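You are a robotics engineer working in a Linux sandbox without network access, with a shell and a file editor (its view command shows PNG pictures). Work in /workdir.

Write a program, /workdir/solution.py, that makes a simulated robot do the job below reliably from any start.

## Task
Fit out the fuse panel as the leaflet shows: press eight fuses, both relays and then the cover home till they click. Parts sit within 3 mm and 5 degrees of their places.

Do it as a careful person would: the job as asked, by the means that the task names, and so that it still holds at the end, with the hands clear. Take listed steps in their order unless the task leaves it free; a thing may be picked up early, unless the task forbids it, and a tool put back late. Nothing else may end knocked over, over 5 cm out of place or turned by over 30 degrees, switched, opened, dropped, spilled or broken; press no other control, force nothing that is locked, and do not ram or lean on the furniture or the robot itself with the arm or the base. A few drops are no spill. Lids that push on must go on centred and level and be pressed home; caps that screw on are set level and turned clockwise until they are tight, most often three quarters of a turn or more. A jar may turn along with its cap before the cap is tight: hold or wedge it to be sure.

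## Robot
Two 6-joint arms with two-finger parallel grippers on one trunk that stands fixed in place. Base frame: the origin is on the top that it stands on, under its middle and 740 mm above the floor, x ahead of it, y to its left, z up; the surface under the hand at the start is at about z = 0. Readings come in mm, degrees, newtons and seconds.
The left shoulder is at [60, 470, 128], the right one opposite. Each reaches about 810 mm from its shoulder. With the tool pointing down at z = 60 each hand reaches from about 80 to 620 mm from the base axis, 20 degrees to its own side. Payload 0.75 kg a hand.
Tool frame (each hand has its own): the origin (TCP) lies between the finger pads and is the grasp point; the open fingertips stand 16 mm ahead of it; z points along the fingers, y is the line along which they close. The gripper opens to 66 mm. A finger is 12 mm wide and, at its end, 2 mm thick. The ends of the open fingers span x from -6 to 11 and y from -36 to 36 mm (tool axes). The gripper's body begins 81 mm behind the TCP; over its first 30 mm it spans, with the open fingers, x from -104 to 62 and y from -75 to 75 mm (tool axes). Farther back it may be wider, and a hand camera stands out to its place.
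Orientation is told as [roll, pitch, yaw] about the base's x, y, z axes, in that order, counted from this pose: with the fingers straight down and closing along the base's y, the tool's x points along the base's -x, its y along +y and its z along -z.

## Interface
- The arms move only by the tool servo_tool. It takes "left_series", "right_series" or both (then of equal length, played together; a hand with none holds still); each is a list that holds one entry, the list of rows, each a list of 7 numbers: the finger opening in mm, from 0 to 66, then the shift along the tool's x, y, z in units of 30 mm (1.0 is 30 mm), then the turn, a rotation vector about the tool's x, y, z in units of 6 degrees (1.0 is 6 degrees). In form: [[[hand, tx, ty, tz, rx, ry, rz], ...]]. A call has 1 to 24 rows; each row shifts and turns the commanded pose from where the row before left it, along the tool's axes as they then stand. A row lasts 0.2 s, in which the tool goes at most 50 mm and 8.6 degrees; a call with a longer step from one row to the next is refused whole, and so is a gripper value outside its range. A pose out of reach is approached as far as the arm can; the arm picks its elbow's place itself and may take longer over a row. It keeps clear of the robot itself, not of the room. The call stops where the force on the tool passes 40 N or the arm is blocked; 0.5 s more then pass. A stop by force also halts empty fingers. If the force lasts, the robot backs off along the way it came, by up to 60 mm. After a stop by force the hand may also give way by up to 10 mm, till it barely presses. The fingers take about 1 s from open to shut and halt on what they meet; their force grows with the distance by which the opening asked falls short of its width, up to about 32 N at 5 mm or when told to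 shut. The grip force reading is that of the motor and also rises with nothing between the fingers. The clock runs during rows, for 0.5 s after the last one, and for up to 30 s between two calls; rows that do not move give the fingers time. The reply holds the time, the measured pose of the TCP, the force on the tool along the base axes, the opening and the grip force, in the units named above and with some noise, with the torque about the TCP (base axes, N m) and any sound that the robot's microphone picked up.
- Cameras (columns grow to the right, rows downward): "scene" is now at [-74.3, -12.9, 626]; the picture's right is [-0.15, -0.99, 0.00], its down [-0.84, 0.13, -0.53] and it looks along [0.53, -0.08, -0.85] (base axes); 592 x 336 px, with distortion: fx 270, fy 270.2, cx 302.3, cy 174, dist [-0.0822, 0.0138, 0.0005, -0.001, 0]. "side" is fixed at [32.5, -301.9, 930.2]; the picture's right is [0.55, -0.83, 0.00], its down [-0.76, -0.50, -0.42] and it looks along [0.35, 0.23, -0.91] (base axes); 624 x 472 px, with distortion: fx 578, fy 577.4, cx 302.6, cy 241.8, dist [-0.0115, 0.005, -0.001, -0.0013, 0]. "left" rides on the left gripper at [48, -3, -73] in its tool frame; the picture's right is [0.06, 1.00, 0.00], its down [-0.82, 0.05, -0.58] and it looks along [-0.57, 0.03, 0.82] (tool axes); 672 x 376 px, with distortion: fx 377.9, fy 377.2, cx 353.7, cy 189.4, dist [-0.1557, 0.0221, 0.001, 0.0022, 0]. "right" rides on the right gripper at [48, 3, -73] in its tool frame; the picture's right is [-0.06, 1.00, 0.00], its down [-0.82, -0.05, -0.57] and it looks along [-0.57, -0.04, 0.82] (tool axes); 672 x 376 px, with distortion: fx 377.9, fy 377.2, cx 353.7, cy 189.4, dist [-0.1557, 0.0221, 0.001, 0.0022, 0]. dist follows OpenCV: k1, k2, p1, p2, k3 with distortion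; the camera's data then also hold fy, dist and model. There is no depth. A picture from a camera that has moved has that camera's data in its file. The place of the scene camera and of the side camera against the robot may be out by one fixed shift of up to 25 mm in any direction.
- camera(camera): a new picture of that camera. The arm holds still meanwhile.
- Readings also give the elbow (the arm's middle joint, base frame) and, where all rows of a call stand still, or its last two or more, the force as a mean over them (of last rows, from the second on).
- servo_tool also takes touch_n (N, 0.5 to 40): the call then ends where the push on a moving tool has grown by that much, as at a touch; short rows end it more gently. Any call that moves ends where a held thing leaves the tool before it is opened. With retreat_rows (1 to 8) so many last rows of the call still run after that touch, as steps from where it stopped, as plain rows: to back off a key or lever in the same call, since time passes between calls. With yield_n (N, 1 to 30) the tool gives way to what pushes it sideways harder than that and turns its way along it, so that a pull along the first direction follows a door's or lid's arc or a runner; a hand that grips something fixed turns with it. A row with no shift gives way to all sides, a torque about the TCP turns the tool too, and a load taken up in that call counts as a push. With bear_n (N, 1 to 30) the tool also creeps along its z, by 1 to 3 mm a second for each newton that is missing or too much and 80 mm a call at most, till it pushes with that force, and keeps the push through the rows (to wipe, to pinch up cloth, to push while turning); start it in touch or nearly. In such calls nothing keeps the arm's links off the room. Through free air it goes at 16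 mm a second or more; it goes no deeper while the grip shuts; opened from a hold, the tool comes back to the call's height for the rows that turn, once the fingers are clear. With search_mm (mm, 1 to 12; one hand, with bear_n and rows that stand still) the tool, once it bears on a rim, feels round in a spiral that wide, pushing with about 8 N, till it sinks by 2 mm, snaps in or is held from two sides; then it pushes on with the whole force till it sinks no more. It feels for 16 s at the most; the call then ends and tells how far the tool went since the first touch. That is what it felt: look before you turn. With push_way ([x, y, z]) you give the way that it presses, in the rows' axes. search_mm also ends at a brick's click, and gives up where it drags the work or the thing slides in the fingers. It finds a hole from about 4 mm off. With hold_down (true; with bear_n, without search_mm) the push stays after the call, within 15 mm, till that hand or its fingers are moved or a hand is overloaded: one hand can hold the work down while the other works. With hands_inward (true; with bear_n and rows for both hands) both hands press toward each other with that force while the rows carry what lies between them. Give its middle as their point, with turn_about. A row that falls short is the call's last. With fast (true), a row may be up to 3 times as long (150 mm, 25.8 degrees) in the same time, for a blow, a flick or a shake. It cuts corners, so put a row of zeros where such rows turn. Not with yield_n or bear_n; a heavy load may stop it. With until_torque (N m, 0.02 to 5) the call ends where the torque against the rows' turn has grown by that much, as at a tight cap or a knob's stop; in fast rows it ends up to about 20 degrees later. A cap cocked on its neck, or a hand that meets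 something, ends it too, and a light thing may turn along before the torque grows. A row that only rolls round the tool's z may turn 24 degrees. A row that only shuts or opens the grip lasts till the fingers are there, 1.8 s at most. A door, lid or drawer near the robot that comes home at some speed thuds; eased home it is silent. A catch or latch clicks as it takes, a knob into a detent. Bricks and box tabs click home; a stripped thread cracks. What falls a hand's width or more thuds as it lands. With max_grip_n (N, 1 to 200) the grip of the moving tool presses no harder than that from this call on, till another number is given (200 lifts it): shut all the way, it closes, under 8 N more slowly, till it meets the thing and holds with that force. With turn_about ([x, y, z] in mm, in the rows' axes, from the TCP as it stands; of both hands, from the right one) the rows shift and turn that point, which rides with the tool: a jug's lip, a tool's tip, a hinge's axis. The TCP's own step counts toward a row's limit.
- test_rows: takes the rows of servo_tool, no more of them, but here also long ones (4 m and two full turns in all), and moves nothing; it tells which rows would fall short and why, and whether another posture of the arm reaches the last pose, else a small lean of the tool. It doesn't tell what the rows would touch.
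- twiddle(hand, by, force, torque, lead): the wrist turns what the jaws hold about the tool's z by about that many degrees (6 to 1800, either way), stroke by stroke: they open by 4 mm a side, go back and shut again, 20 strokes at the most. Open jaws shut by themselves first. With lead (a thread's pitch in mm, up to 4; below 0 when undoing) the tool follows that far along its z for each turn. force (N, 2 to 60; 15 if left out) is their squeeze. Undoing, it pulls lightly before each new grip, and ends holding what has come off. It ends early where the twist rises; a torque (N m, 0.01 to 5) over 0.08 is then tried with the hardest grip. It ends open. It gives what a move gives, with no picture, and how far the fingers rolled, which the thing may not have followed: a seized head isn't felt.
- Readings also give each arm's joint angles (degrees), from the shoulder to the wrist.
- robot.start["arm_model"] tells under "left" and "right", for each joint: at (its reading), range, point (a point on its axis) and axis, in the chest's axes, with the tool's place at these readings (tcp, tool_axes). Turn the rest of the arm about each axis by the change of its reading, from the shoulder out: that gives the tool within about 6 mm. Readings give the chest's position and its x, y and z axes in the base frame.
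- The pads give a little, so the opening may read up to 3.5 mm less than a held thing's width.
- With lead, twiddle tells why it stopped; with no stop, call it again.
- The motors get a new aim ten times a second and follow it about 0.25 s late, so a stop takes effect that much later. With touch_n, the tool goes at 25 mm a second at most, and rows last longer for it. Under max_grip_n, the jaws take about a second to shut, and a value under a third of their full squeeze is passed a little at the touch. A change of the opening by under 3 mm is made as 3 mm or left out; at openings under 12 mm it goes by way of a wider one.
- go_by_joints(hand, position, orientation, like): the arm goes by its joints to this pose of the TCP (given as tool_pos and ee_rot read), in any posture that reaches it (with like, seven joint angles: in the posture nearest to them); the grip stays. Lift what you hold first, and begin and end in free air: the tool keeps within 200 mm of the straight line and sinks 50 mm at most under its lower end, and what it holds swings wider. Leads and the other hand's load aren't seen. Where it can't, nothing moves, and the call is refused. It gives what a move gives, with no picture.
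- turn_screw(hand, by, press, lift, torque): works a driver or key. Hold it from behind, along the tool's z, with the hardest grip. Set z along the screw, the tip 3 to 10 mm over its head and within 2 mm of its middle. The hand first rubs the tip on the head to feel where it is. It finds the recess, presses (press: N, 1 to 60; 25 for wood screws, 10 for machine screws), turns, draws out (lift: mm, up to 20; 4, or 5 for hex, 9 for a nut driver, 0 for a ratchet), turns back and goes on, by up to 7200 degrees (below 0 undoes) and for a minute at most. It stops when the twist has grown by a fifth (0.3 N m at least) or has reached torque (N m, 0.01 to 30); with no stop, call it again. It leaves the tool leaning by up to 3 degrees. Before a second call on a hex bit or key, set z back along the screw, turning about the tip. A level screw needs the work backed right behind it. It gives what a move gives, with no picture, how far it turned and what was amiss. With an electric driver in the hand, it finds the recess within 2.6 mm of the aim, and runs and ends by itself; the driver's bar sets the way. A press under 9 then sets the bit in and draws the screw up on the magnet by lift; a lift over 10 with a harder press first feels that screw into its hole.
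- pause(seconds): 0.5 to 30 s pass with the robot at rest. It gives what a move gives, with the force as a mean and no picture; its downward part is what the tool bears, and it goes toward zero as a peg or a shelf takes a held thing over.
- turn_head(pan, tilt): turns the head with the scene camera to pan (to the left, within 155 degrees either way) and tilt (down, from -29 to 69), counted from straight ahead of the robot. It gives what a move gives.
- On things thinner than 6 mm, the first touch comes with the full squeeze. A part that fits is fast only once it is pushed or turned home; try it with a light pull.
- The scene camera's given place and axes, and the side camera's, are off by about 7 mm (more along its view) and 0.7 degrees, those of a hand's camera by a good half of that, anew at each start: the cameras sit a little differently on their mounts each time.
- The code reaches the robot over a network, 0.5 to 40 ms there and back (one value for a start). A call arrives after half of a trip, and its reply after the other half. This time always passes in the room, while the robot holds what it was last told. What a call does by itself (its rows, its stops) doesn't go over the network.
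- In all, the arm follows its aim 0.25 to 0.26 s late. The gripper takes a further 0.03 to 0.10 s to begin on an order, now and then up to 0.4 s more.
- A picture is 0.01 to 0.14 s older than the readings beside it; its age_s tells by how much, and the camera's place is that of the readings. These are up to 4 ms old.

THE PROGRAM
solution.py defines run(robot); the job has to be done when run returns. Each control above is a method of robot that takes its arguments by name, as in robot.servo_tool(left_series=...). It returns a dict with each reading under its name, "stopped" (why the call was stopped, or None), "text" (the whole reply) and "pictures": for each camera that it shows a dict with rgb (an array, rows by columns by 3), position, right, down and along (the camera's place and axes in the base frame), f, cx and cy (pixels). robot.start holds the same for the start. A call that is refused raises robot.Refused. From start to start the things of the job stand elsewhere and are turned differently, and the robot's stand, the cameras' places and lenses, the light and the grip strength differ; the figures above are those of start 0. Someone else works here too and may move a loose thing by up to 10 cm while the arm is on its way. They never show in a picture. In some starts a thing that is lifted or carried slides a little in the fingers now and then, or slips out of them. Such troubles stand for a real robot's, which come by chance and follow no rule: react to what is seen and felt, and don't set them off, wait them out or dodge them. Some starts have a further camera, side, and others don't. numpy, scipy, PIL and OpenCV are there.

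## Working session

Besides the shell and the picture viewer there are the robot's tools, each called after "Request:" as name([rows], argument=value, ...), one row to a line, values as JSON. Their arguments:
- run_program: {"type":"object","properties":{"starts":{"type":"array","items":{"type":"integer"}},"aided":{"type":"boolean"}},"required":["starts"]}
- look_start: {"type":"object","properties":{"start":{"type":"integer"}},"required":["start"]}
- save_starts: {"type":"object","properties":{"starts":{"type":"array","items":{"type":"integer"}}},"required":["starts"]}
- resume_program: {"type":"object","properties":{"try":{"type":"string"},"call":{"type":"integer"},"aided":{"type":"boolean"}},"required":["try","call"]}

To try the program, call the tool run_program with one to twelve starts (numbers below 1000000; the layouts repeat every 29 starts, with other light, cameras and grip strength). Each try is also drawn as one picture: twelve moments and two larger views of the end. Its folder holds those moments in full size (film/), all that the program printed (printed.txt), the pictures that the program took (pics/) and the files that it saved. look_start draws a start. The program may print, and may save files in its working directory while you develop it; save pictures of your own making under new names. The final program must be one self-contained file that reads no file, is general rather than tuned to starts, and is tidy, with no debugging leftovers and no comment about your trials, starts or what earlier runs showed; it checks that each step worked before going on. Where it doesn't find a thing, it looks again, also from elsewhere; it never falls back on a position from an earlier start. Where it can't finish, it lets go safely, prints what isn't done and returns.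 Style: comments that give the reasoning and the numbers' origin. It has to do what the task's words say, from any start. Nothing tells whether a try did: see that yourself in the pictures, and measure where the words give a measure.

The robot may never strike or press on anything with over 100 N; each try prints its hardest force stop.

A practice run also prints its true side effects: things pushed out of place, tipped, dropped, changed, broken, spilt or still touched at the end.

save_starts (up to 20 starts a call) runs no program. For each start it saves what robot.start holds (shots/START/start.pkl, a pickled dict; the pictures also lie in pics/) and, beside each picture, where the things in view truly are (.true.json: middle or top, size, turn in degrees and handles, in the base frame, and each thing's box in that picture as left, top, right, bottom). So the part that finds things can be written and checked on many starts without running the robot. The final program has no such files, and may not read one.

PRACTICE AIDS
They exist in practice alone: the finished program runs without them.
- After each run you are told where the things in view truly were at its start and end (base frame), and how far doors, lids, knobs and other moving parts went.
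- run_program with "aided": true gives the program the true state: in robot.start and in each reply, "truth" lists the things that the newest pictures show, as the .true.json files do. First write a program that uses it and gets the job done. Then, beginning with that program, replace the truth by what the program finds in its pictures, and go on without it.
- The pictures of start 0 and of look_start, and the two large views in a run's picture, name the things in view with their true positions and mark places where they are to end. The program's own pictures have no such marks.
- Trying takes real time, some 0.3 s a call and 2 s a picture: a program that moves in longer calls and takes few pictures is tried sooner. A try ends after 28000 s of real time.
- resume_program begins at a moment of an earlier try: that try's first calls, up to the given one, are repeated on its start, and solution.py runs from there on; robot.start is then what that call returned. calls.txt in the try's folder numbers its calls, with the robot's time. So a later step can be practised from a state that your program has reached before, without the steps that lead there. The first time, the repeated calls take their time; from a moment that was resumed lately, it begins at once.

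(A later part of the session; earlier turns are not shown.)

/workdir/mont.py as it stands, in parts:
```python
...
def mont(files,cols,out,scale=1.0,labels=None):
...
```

```bash
cd /workdir && ls && cat src/a_geom.py && cat src/b_arm.py
```

```text
ba2.py
ba7.py
kin.py
mont.py
old
pics
runs
shots
solution.py
src
start0
truth.py
v
vis0.py
import cv2
import numpy as np
from scipy import ndimage
from scipy.spatial.transform import Rotation

# ---------------------------------------------------------------- geometry
# Lengths are in mm and angles in radians unless a name says otherwise. A pose is a 4 x 4 matrix.

DEG = np.pi / 180
X, Y, Z = np.eye(3)


def vec(*values):
    return np.array(values, float)


def rot(rotvec):
    return cv2.Rodrigues(np.asarray(rotvec, float))[0]


def rotvec(matrix):
    return Rotation.from_matrix(matrix).as_rotvec()


def pose(matrix=np.eye(3), place=(0, 0, 0)):
    result = np.eye(4)
    result[:3, :3] = matrix
    result[:3, 3] = place
    return result


def flat_pose(x, y, yaw, z=0.0):
    return pose(rot(Z * yaw), (x, y, z))


def inv(p):
    return pose(p[:3, :3].T, -p[:3, :3].T @ p[:3, 3])


def apply(p, points):
    return np.asarray(points, float) @ p[:3, :3].T + p[:3, 3]


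def shifted(p, shift):
    return pose(p[:3, :3], p[:3, 3] + shift)


def nudged(p, step):
    """The pose shifted by step[:3] and turned by step[3:], both along its own axes."""
    return p @ pose(rot(step[3:]), step[:3])


def difference(a, b):
    """The step for which nudged(a, step) is b."""
    d = inv(a) @ b
    return np.r_[d[:3, 3], rotvec(d[:3, :3])]


def yaw_of(p):
    return np.arctan2(p[1, 0], p[0, 0])


def wrap(angle, period=2 * np.pi):
    return (angle + period / 2) % period - period / 2


def norm(v):
    return np.linalg.norm(v, axis=-1)


def pointing_down(yaw=0.0, lean=0.0):
    """Tool axes with the fingers down; lean > 0 lifts the side of the hand's camera."""
    return rot(Z * yaw) @ rot(Y * (np.pi + lean))


def solve(residuals, start, steps, rounds=8, soft=None):
    """Gauss-Newton with numeric slopes; residuals beyond `soft` lose their weight (Cauchy)."""
    x = np.array(start, float)
    steps = np.broadcast_to(steps, x.shape)
    for _ in range(rounds):
        r = residuals(x)
        slopes = np.array([residuals(x + d) - r for d in np.diag(steps)]).T
        weight = np.ones_like(r) if soft is None else 1 / np.sqrt(1 + (r / soft) ** 2)
        change = np.linalg.lstsq(slopes * weight[:, None], -r * weight, rcond=None)[0]
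        x += change * steps
        if np.abs(change).max() < 0.1:
            break
    return x


# ---------------------------------------------------------------- arms

class Chain:
    """One arm as waist, shoulder, elbow and a roll-pitch-roll wrist, with sizes from arm_model.

    Joint values are those of the right arm; the left one, its mirror image, counts three of them
    the other way round.
    """

    def __init__(self, model, chest):
        used = [0, 1, 3, 4, 5, 6]
        points = np.array(model["point"])[used]
        mirror = np.sign(model["axis"][0][2])
        self.shoulder = points[1] + chest
        upper, fore = points[2] - points[1], points[4] - points[2]
        self.lengths = norm(upper), norm(fore), norm(model["tcp"] - points[4])
        self.crank = np.arccos(upper[2] / norm(upper)) * np.sign(upper[:2] @ fore[:2]) - model["at"][1] * DEG
        limits = np.array(model["range"])[used] * vec(mirror, 1, 1, mirror, 1, mirror)[:, None] * DEG
        self.low, self.high = limits.min(1), limits.max(1)

    def elbow(self, q):
        return self.shoulder + rot(Z * q[0]) @ rot(Y * (q[1] + self.crank)) @ Z * self.lengths[0]

    def forward(self, q):
        fore = rot(Z * q[0]) @ rot(Y * (q[1] + q[2]))
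        axes = fore @ rot(Z * q[3]) @ rot(Y * q[4]) @ rot(Z * q[5])
        return pose(axes, self.elbow(q) + fore[:, 2] * self.lengths[1] + axes[:, 2] * self.lengths[2])

    def joints(self, p):
        """Joint values with the elbow up and the wrist bent down; a wrist out of reach is pulled in."""
        upper, fore, hand = self.lengths
        wrist = p[:3, 3] - p[:3, 2] * hand - self.shoulder
        span = min(norm(wrist), upper + fore - 1e-6)
        slope = np.arctan2(norm(wrist[:2]), wrist[2])
        at_shoulder = np.arccos(np.clip((upper ** 2 + span ** 2 - fore ** 2) / (2 * upper * span), -1, 1))
        at_wrist = np.arccos(np.clip((fore ** 2 + span ** 2 - upper ** 2) / (2 * fore * span), -1, 1))
        waist, lift = np.arctan2(wrist[1], wrist[0]), slope - at_shoulder - self.crank
        m = (rot(Z * waist) @ rot(Y * (slope + at_wrist))).T @ p[:3, :3]
        return vec(waist, lift, slope + at_wrist - lift, np.arctan2(m[1, 2], m[0, 2]),
                   np.arccos(np.clip(m[2, 2], -1, 1)), np.arctan2(m[2, 1], -m[2, 0]))

    def margin(self, q):
        """How far the joints are from their stops, a stretched elbow and a straight wrist."""
        return min((q - self.low).min(), (self.high - q).min(), q[2] - self.crank - 14 * DEG, q[4] - 15 * DEG)
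```

```bash
cd /workdir && cat src/x_exp.py && cat vis0.py && cat mont.py && cat truth.py
```

```text
import pickle
class A:
    SLACK=vec(0.2,0.6,0.6,0.3,0.35,0.25)*DEG
    def __init__(s,robot,h):
        s.robot=robot;s.h=h;s.chain=Chain(robot.start['arm_model'][h],robot.start['chest position']); s.read(robot.start); s.cmd=s.pose; s.gap=66
    def read(s,r):
        s.r=r; s.pose=pose(Rotation.from_euler('xyz',r[s.h+'_ee_rot'],degrees=True).as_matrix()@pointing_down(),r[s.h+'_tool_pos']); s.q=s.chain.joints(s.pose)
    def play(s,poses,gap=None,**kw):
        if gap is not None: s.gap=gap
        rows=[]
        for p in poses:
            d=difference(s.cmd,p); rows.append([float(s.gap),*map(float,d[:3]/30),*map(float,d[3:]/DEG/6)]); s.cmd=p
        for k in range(0,len(rows),24):
            s.read(s.robot.servo_tool(**{s.h+'_series':[rows[k:k+24]]},**kw))
            if s.r['stopped']: print('stopped',s.r['stopped'])
    def swing(s,p,gap=None,hold=0):
        a=s.chain.joints(s.cmd); b=s.chain.joints(p); assert s.chain.margin(b)>0,(b/DEG)
        n=int(max(2,np.abs(b-a).sum()/DEG/10,np.abs(b-a)[3:].sum()/DEG/7))
        while True:
            P=[s.chain.forward(a+(b-a)*t) for t in np.linspace(0,1,n+1)]
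            D=np.array([difference(u,v) for u,v in zip(P,P[1:])])
            if norm(D[:,:3]).max()<40 and norm(D[:,3:]).max()<8*DEG: break
            n+=1
        s.play(P[1:]+[p]*hold,gap)
    def sync(s):
        e=Rotation.from_matrix(s.pose[:3,:3]@pointing_down().T).as_euler('xyz',degrees=True)
        s.cmd=s.pose; s.read(s.robot.go_by_joints(hand=s.h,position=s.pose[:3,3].tolist(),orientation=e.tolist()))
def run(robot):
    np.set_printoptions(precision=2,suppress=True,linewidth=200)
    L,R=A(robot,'left'),A(robot,'right'); log=[]
    print(R.q/DEG,robot.start['right_joint angles'],L.q/DEG,robot.start['left_joint angles'],R.chain.lengths,R.chain.crank/DEG,L.chain.crank/DEG,file=open('log.txt','w'))
    def pic(c,tag):
        r=robot.camera(camera=c); log.append(dict(kind='pic',tag=tag,c=c,pic=r['pictures'][c],R=R.pose,L=L.pose,gap=R.gap))
    L.sync();R.sync()
    L.swing(pose(pointing_down(-75*DEG,-50*DEG),(260,10,190)))
    pl=(230,-170,130)
    for yaw,gap in [(0,66),(0,0),(90,0),(90,20),(90,66),(180,20),(135,20)]:
        R.swing(pose(pointing_down(yaw*DEG),pl),gap,hold=6); pic('left',(yaw,gap)); pic('right',(yaw,gap))
    pl=(240,-90,170)
    for yaw,gap in [(180,20),(90,20),(0,20)]:
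        R.swing(pose(pointing_down(yaw*DEG),pl),gap,hold=3); pic('left',(yaw,gap))
    L.swing(pose(pointing_down(),(330,400,260)))
    # fine positioning with inverse dead-band
    rng=np.random.default_rng(1)
    for base in (pose(pointing_down(np.pi,45*DEG),(385,-20,75)),pose(pointing_down(np.pi,45*DEG),(338,-120,75)),pose(pointing_down(0,-45*DEG),(200,-170,60))):
        R.swing(shifted(base,Z*60),22); R.swing(base,hold=2); pic('right','ins')
        for k in range(24):
            tgt=R.chain.joints(nudged(base,np.r_[rng.normal(0,1.5,3),rng.normal(0,0.005,3)])) if k%3==0 else tgt
            q0=R.q; dq=tgt-q0
            qc=tgt+A.SLACK*np.clip(dq/(0.06*DEG),-1,1)*0.9
            R.play([R.chain.forward(qc)]*(1+k//12*2))
            log.append(dict(kind='fine',q0=q0,tgt=tgt,qc=qc,q=R.q,r=R.r,err=R.pose[:3,3]-R.chain.forward(tgt)[:3,3]))
        R.swing(shifted(base,Z*90))
    pickle.dump(log,open('log.pkl','wb'))
from kin import *
import cv2
np.set_printoptions(precision=2,suppress=True,linewidth=200)
class Cam:
    def __init__(s,pic):
        s.rgb=pic['rgb']; s.K=np.array([[pic['f'],0,pic['cx']],[0,pic['fy'],pic['cy']],[0,0,1.]]); s.d=np.array(pic['dist'],float)
        s.p=np.array(pic['position'],float); s.R=Rot.from_matrix(np.array([pic['right'],pic['down'],pic['along']]).T).as_matrix()
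    def proj(s,X):
        X=np.asarray(X,float); c=(X-s.p)@s.R
        z=np.maximum(c[...,2],1e-3); x=c[...,0]/z; y=c[...,1]/z; r2=x*x+y*y
        k1,k2,p1,p2,k3=s.d; g=1+r2*(k1+r2*(k2+r2*k3))
        u=(x*g+2*p1*x*y+p2*(r2+2*x*x))*s.K[0,0]+s.K[0,2]; v=(y*g+p1*(r2+2*y*y)+2*p2*x*y)*s.K[1,1]+s.K[1,2]
        bad=r2>3
        return np.stack([np.where(bad,-1e4,u),np.where(bad,-1e4,v)],-1)
    def ray(s,uv):
        uv=np.asarray(uv,float); n=cv2.undistortPointsIter(uv.reshape(-1,1,2),s.K,s.d,None,None,(cv2.TERM_CRITERIA_COUNT,30,0))[:,0]
        return (np.c_[n,np.ones(len(n))]@s.R.T).reshape(uv.shape[:-1]+(3,))
    def hit(s,uv,z):
        r=s.ray(uv); return s.p+r*((z-s.p[2])/r[...,2])[...,None]
    def rect(s,x1,y1,h,w,res,z,img=None):
        X,Y=np.meshgrid(x1-np.arange(h)/res,y1-np.arange(w)/res,indexing='ij')
        uv=s.proj(np.stack([X,Y,np.full_like(X,z)],-1)).astype(np.float32)
        return cv2.remap(s.rgb if img is None else img,uv[...,0],uv[...,1],cv2.INTER_CUBIC)
import sys,cv2,numpy as np
def mont(files,cols,out,scale=1.0,labels=None):
    ims=[cv2.imread(f) if isinstance(f,str) else f for f in files]
    h=max(i.shape[0] for i in ims); w=max(i.shape[1] for i in ims)
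    rows=(len(ims)+cols-1)//cols
    M=np.zeros((rows*h,cols*w,3),np.uint8)
    for k,i in enumerate(ims):
        M[(k//cols)*h:(k//cols)*h+i.shape[0],(k%cols)*w:(k%cols)*w+i.shape[1]]=i
        if labels: cv2.putText(M,str(labels[k]),((k%cols)*w+3,(k//cols)*h+14),0,0.5,(0,255,255),1)
    if scale!=1: M=cv2.resize(M,None,fx=scale,fy=scale,interpolation=cv2.INTER_CUBIC if scale>1 else cv2.INTER_AREA)
    cv2.imwrite(out,M)
import json,glob,pickle
def things(i):
    th={}
    for f in glob.glob(f'/workdir/shots/{i}/pics/*.true.json'):
        for t in json.load(open(f))['things']:
            th[(t['name'],tuple(t['centre']))]=t
    return [t for k,t in sorted(th.items())]
```

Request:
run_program(starts=[2,4])

```text
start 2: the program ran to its end; ended at 137 s after 118 calls; force stops 0; side effects: none; picture: runs/005_start2/film.png
truly, at the start (base frame, mm): red blade fuse middle [453.0, -386.0, 3.0], turned -159.0 degrees; blue blade fuse middle [179.0, -230.0, 3.0], turned 2.0 degrees; orange blade fuse middle [481.0, -15.0, 3.0], turned -98.0 degrees; green blade fuse middle [505.0, -215.0, 3.0], turned -141.0 degrees; brown blade fuse middle [406.0, -385.0, 3.0], turned 39.0 degrees; yellow blade fuse middle [235.0, -49.0, 3.0], turned -126.0 degrees; red blade fuse middle [182.0, -114.0, 3.0], turned 172.0 degrees; blue blade fuse middle [490.0, -165.0, 3.0], turned -169.0 degrees; relay middle [480.0, -109.0, 8.0], turned -129.0 degrees; relay middle [124.0, -68.0, 8.0], turned 63.0 degrees; clear panel cover middle [277.0, 150.0, 28.0], turned -1.0 degrees; purple blade fuse middle [335.0, -239.0, 18.0], turned -90.0 degrees; white blade fuse middle [263.0, -281.0, 18.0], turned -90.0 degrees; fuse holder middle [355.0, -260.0, 9.0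], turned -90.0 degrees; brass crank nut middle [410.0, 290.0, 16.0], turned -90.0 degrees; leaflet middle [629.0, -60.0, 133.0], turned -90.0 degrees
truly, at the end (base frame, mm): red blade fuse middle [453.0, -386.0, 3.0], turned -159.0 degrees; blue blade fuse middle [179.0, -230.0, 3.0], turned 2.0 degrees; orange blade fuse middle [481.0, -15.0, 3.0], turned -98.0 degrees; green blade fuse middle [505.0, -215.0, 3.0], turned -141.0 degrees; brown blade fuse middle [406.0, -385.0, 3.0], turned 39.0 degrees; yellow blade fuse middle [235.0, -49.0, 3.0], turned -126.0 degrees; red blade fuse middle [182.0, -114.0, 3.0], turned 172.0 degrees; blue blade fuse middle [490.0, -165.0, 3.0], turned -169.0 degrees; relay middle [480.0, -109.0, 8.0], turned -129.0 degrees; relay middle [124.0, -68.0, 8.0], turned 63.0 degrees; clear panel cover middle [277.0, 150.0, 28.0], turned -1.0 degrees; purple blade fuse middle [335.0, -239.0, 18.0], turned -90.0 degrees; white blade fuse middle [263.0, -281.0, 18.0], turned -90.0 degrees; fuse holder middle [355.0, -260.0, 9.0], turned -90.0 degrees; mill paddle middle [325.0, 325.0, 62.0], turned -90.0 degrees; bearing sleeve middle [410.0, 360.0, 32.0], turned -90.0 degrees

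start 4: the program ran to its end; ended at 138 s after 118 calls; force stops 0; side effects: none; picture: runs/005_start4/film.png
truly, at the start (base frame, mm): red blade fuse middle [258.0, -356.0, 3.0], turned -161.0 degrees; blue blade fuse middle [497.0, -209.0, 3.0], turned 55.0 degrees; orange blade fuse middle [477.0, -150.0, 3.0], turned -79.0 degrees; green blade fuse middle [460.0, -340.0, 3.0], turned 38.0 degrees; brown blade fuse middle [223.0, -223.0, 3.0], turned -126.0 degrees; yellow blade fuse middle [197.0, -306.0, 3.0], turned -119.0 degrees; red blade fuse middle [490.0, -94.0, 3.0], turned 167.0 degrees; blue blade fuse middle [203.0, -40.0, 3.0], turned 1.0 degrees; relay middle [155.0, -30.0, 8.0], turned -162.0 degrees; relay middle [141.0, -293.0, 8.0], turned 39.0 degrees; clear panel cover middle [260.0, 138.0, 28.0], turned -7.0 degrees; purple blade fuse middle [335.0, -239.0, 18.0], turned -90.0 degrees; white blade fuse middle [263.0, -281.0, 18.0], turned -90.0 degrees; fuse holder middle [355.0, -260.0, 9.0], turned -90.0 degrees; leaflet middle [629.0, -60.0, 133.0], turned -90.0 degrees; brass crank nut middle [410.0, 290.0, 16.0], turned -90.0 degrees
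truly, at the end (base frame, mm): red blade fuse middle [258.0, -356.0, 3.0], turned -161.0 degrees; blue blade fuse middle [497.0, -209.0, 3.0], turned 55.0 degrees; orange blade fuse middle [477.0, -150.0, 3.0], turned -79.0 degrees; green blade fuse middle [460.0, -340.0, 3.0], turned 38.0 degrees; brown blade fuse middle [223.0, -223.0, 3.0], turned -126.0 degrees; yellow blade fuse middle [197.0, -306.0, 3.0], turned -119.0 degrees; red blade fuse middle [490.0, -94.0, 3.0], turned 167.0 degrees; blue blade fuse middle [203.0, -40.0, 3.0], turned 1.0 degrees; relay middle [155.0, -30.0, 8.0], turned -162.0 degrees; relay middle [141.0, -293.0, 8.0], turned 39.0 degrees; clear panel cover middle [260.0, 138.0, 28.0], turned -7.0 degrees; purple blade fuse middle [335.0, -239.0, 18.0], turned -90.0 degrees; white blade fuse middle [263.0, -281.0, 18.0], turned -90.0 degrees; fuse holder middle [355.0, -260.0, 9.0], turned -90.0 degrees; mill paddle middle [325.0, 325.0, 62.0], turned -90.0 degrees; bearing sleeve middle [410.0, 360.0, 32.0], turned -90.0 degrees
```

```bash
cd /workdir && cat runs/005_start2/log.txt; ls runs/005_start2/pics | head -50; python -c "
import pickle,cv2
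from mont import mont
log=pickle.load(open('runs/005_start2/log.pkl','rb'))
P=[l for l in log if l['kind']=='pic']
im=[l['pic']['rgb'][...,::-1].copy() for l in P if l['c']=='left']
mont(im,3,'v/e1.png',1.0,[l['tag'] for l in P if l['c']=='left'])
im=[l['pic']['rgb'][...,::-1].copy() for l in P if l['c']=='right']
mont(im,3,'v/e2.png',1.0,[l['tag'] for l in P if l['c']=='right'])
"
```

```text
[38.44 -2.32 89.46 -0.02 93.64 38.24] [38.4, -2.3, 0.0, 89.4, 0.0, 93.7, 38.2] [-55.49  36.84  35.75  -0.04 108.41 -55.2 ] [55.5, 36.9, 0.0, 35.6, 0.1, 108.5, 55.2] (np.float64(305.9163938071969), np.float64(300.02796536323075), np.float64(199.72007911073936)) 11.230005093276867 11.228081649255019
000_left.json
000_left.png
000_right.json
000_right.png
000_scene.json
000_scene.png
000_side.json
000_side.png
008_left.json
008_left.png
009_right.json
009_right.png
011_left.json
011_left.png
012_right.json
012_right.png
015_left.json
015_left.png
016_right.json
016_right.png
018_left.json
018_left.png
019_right.json
019_right.png
022_left.json
022_left.png
023_right.json
023_right.png
025_left.json
025_left.png
026_right.json
026_right.png
029_left.json
029_left.png
030_right.json
030_right.png
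032_left.json
032_left.png
035_left.json
035_left.png
037_left.json
037_left.png
044_right.json
044_right.png
077_right.json
077_right.png
111_right.json
111_right.png
```

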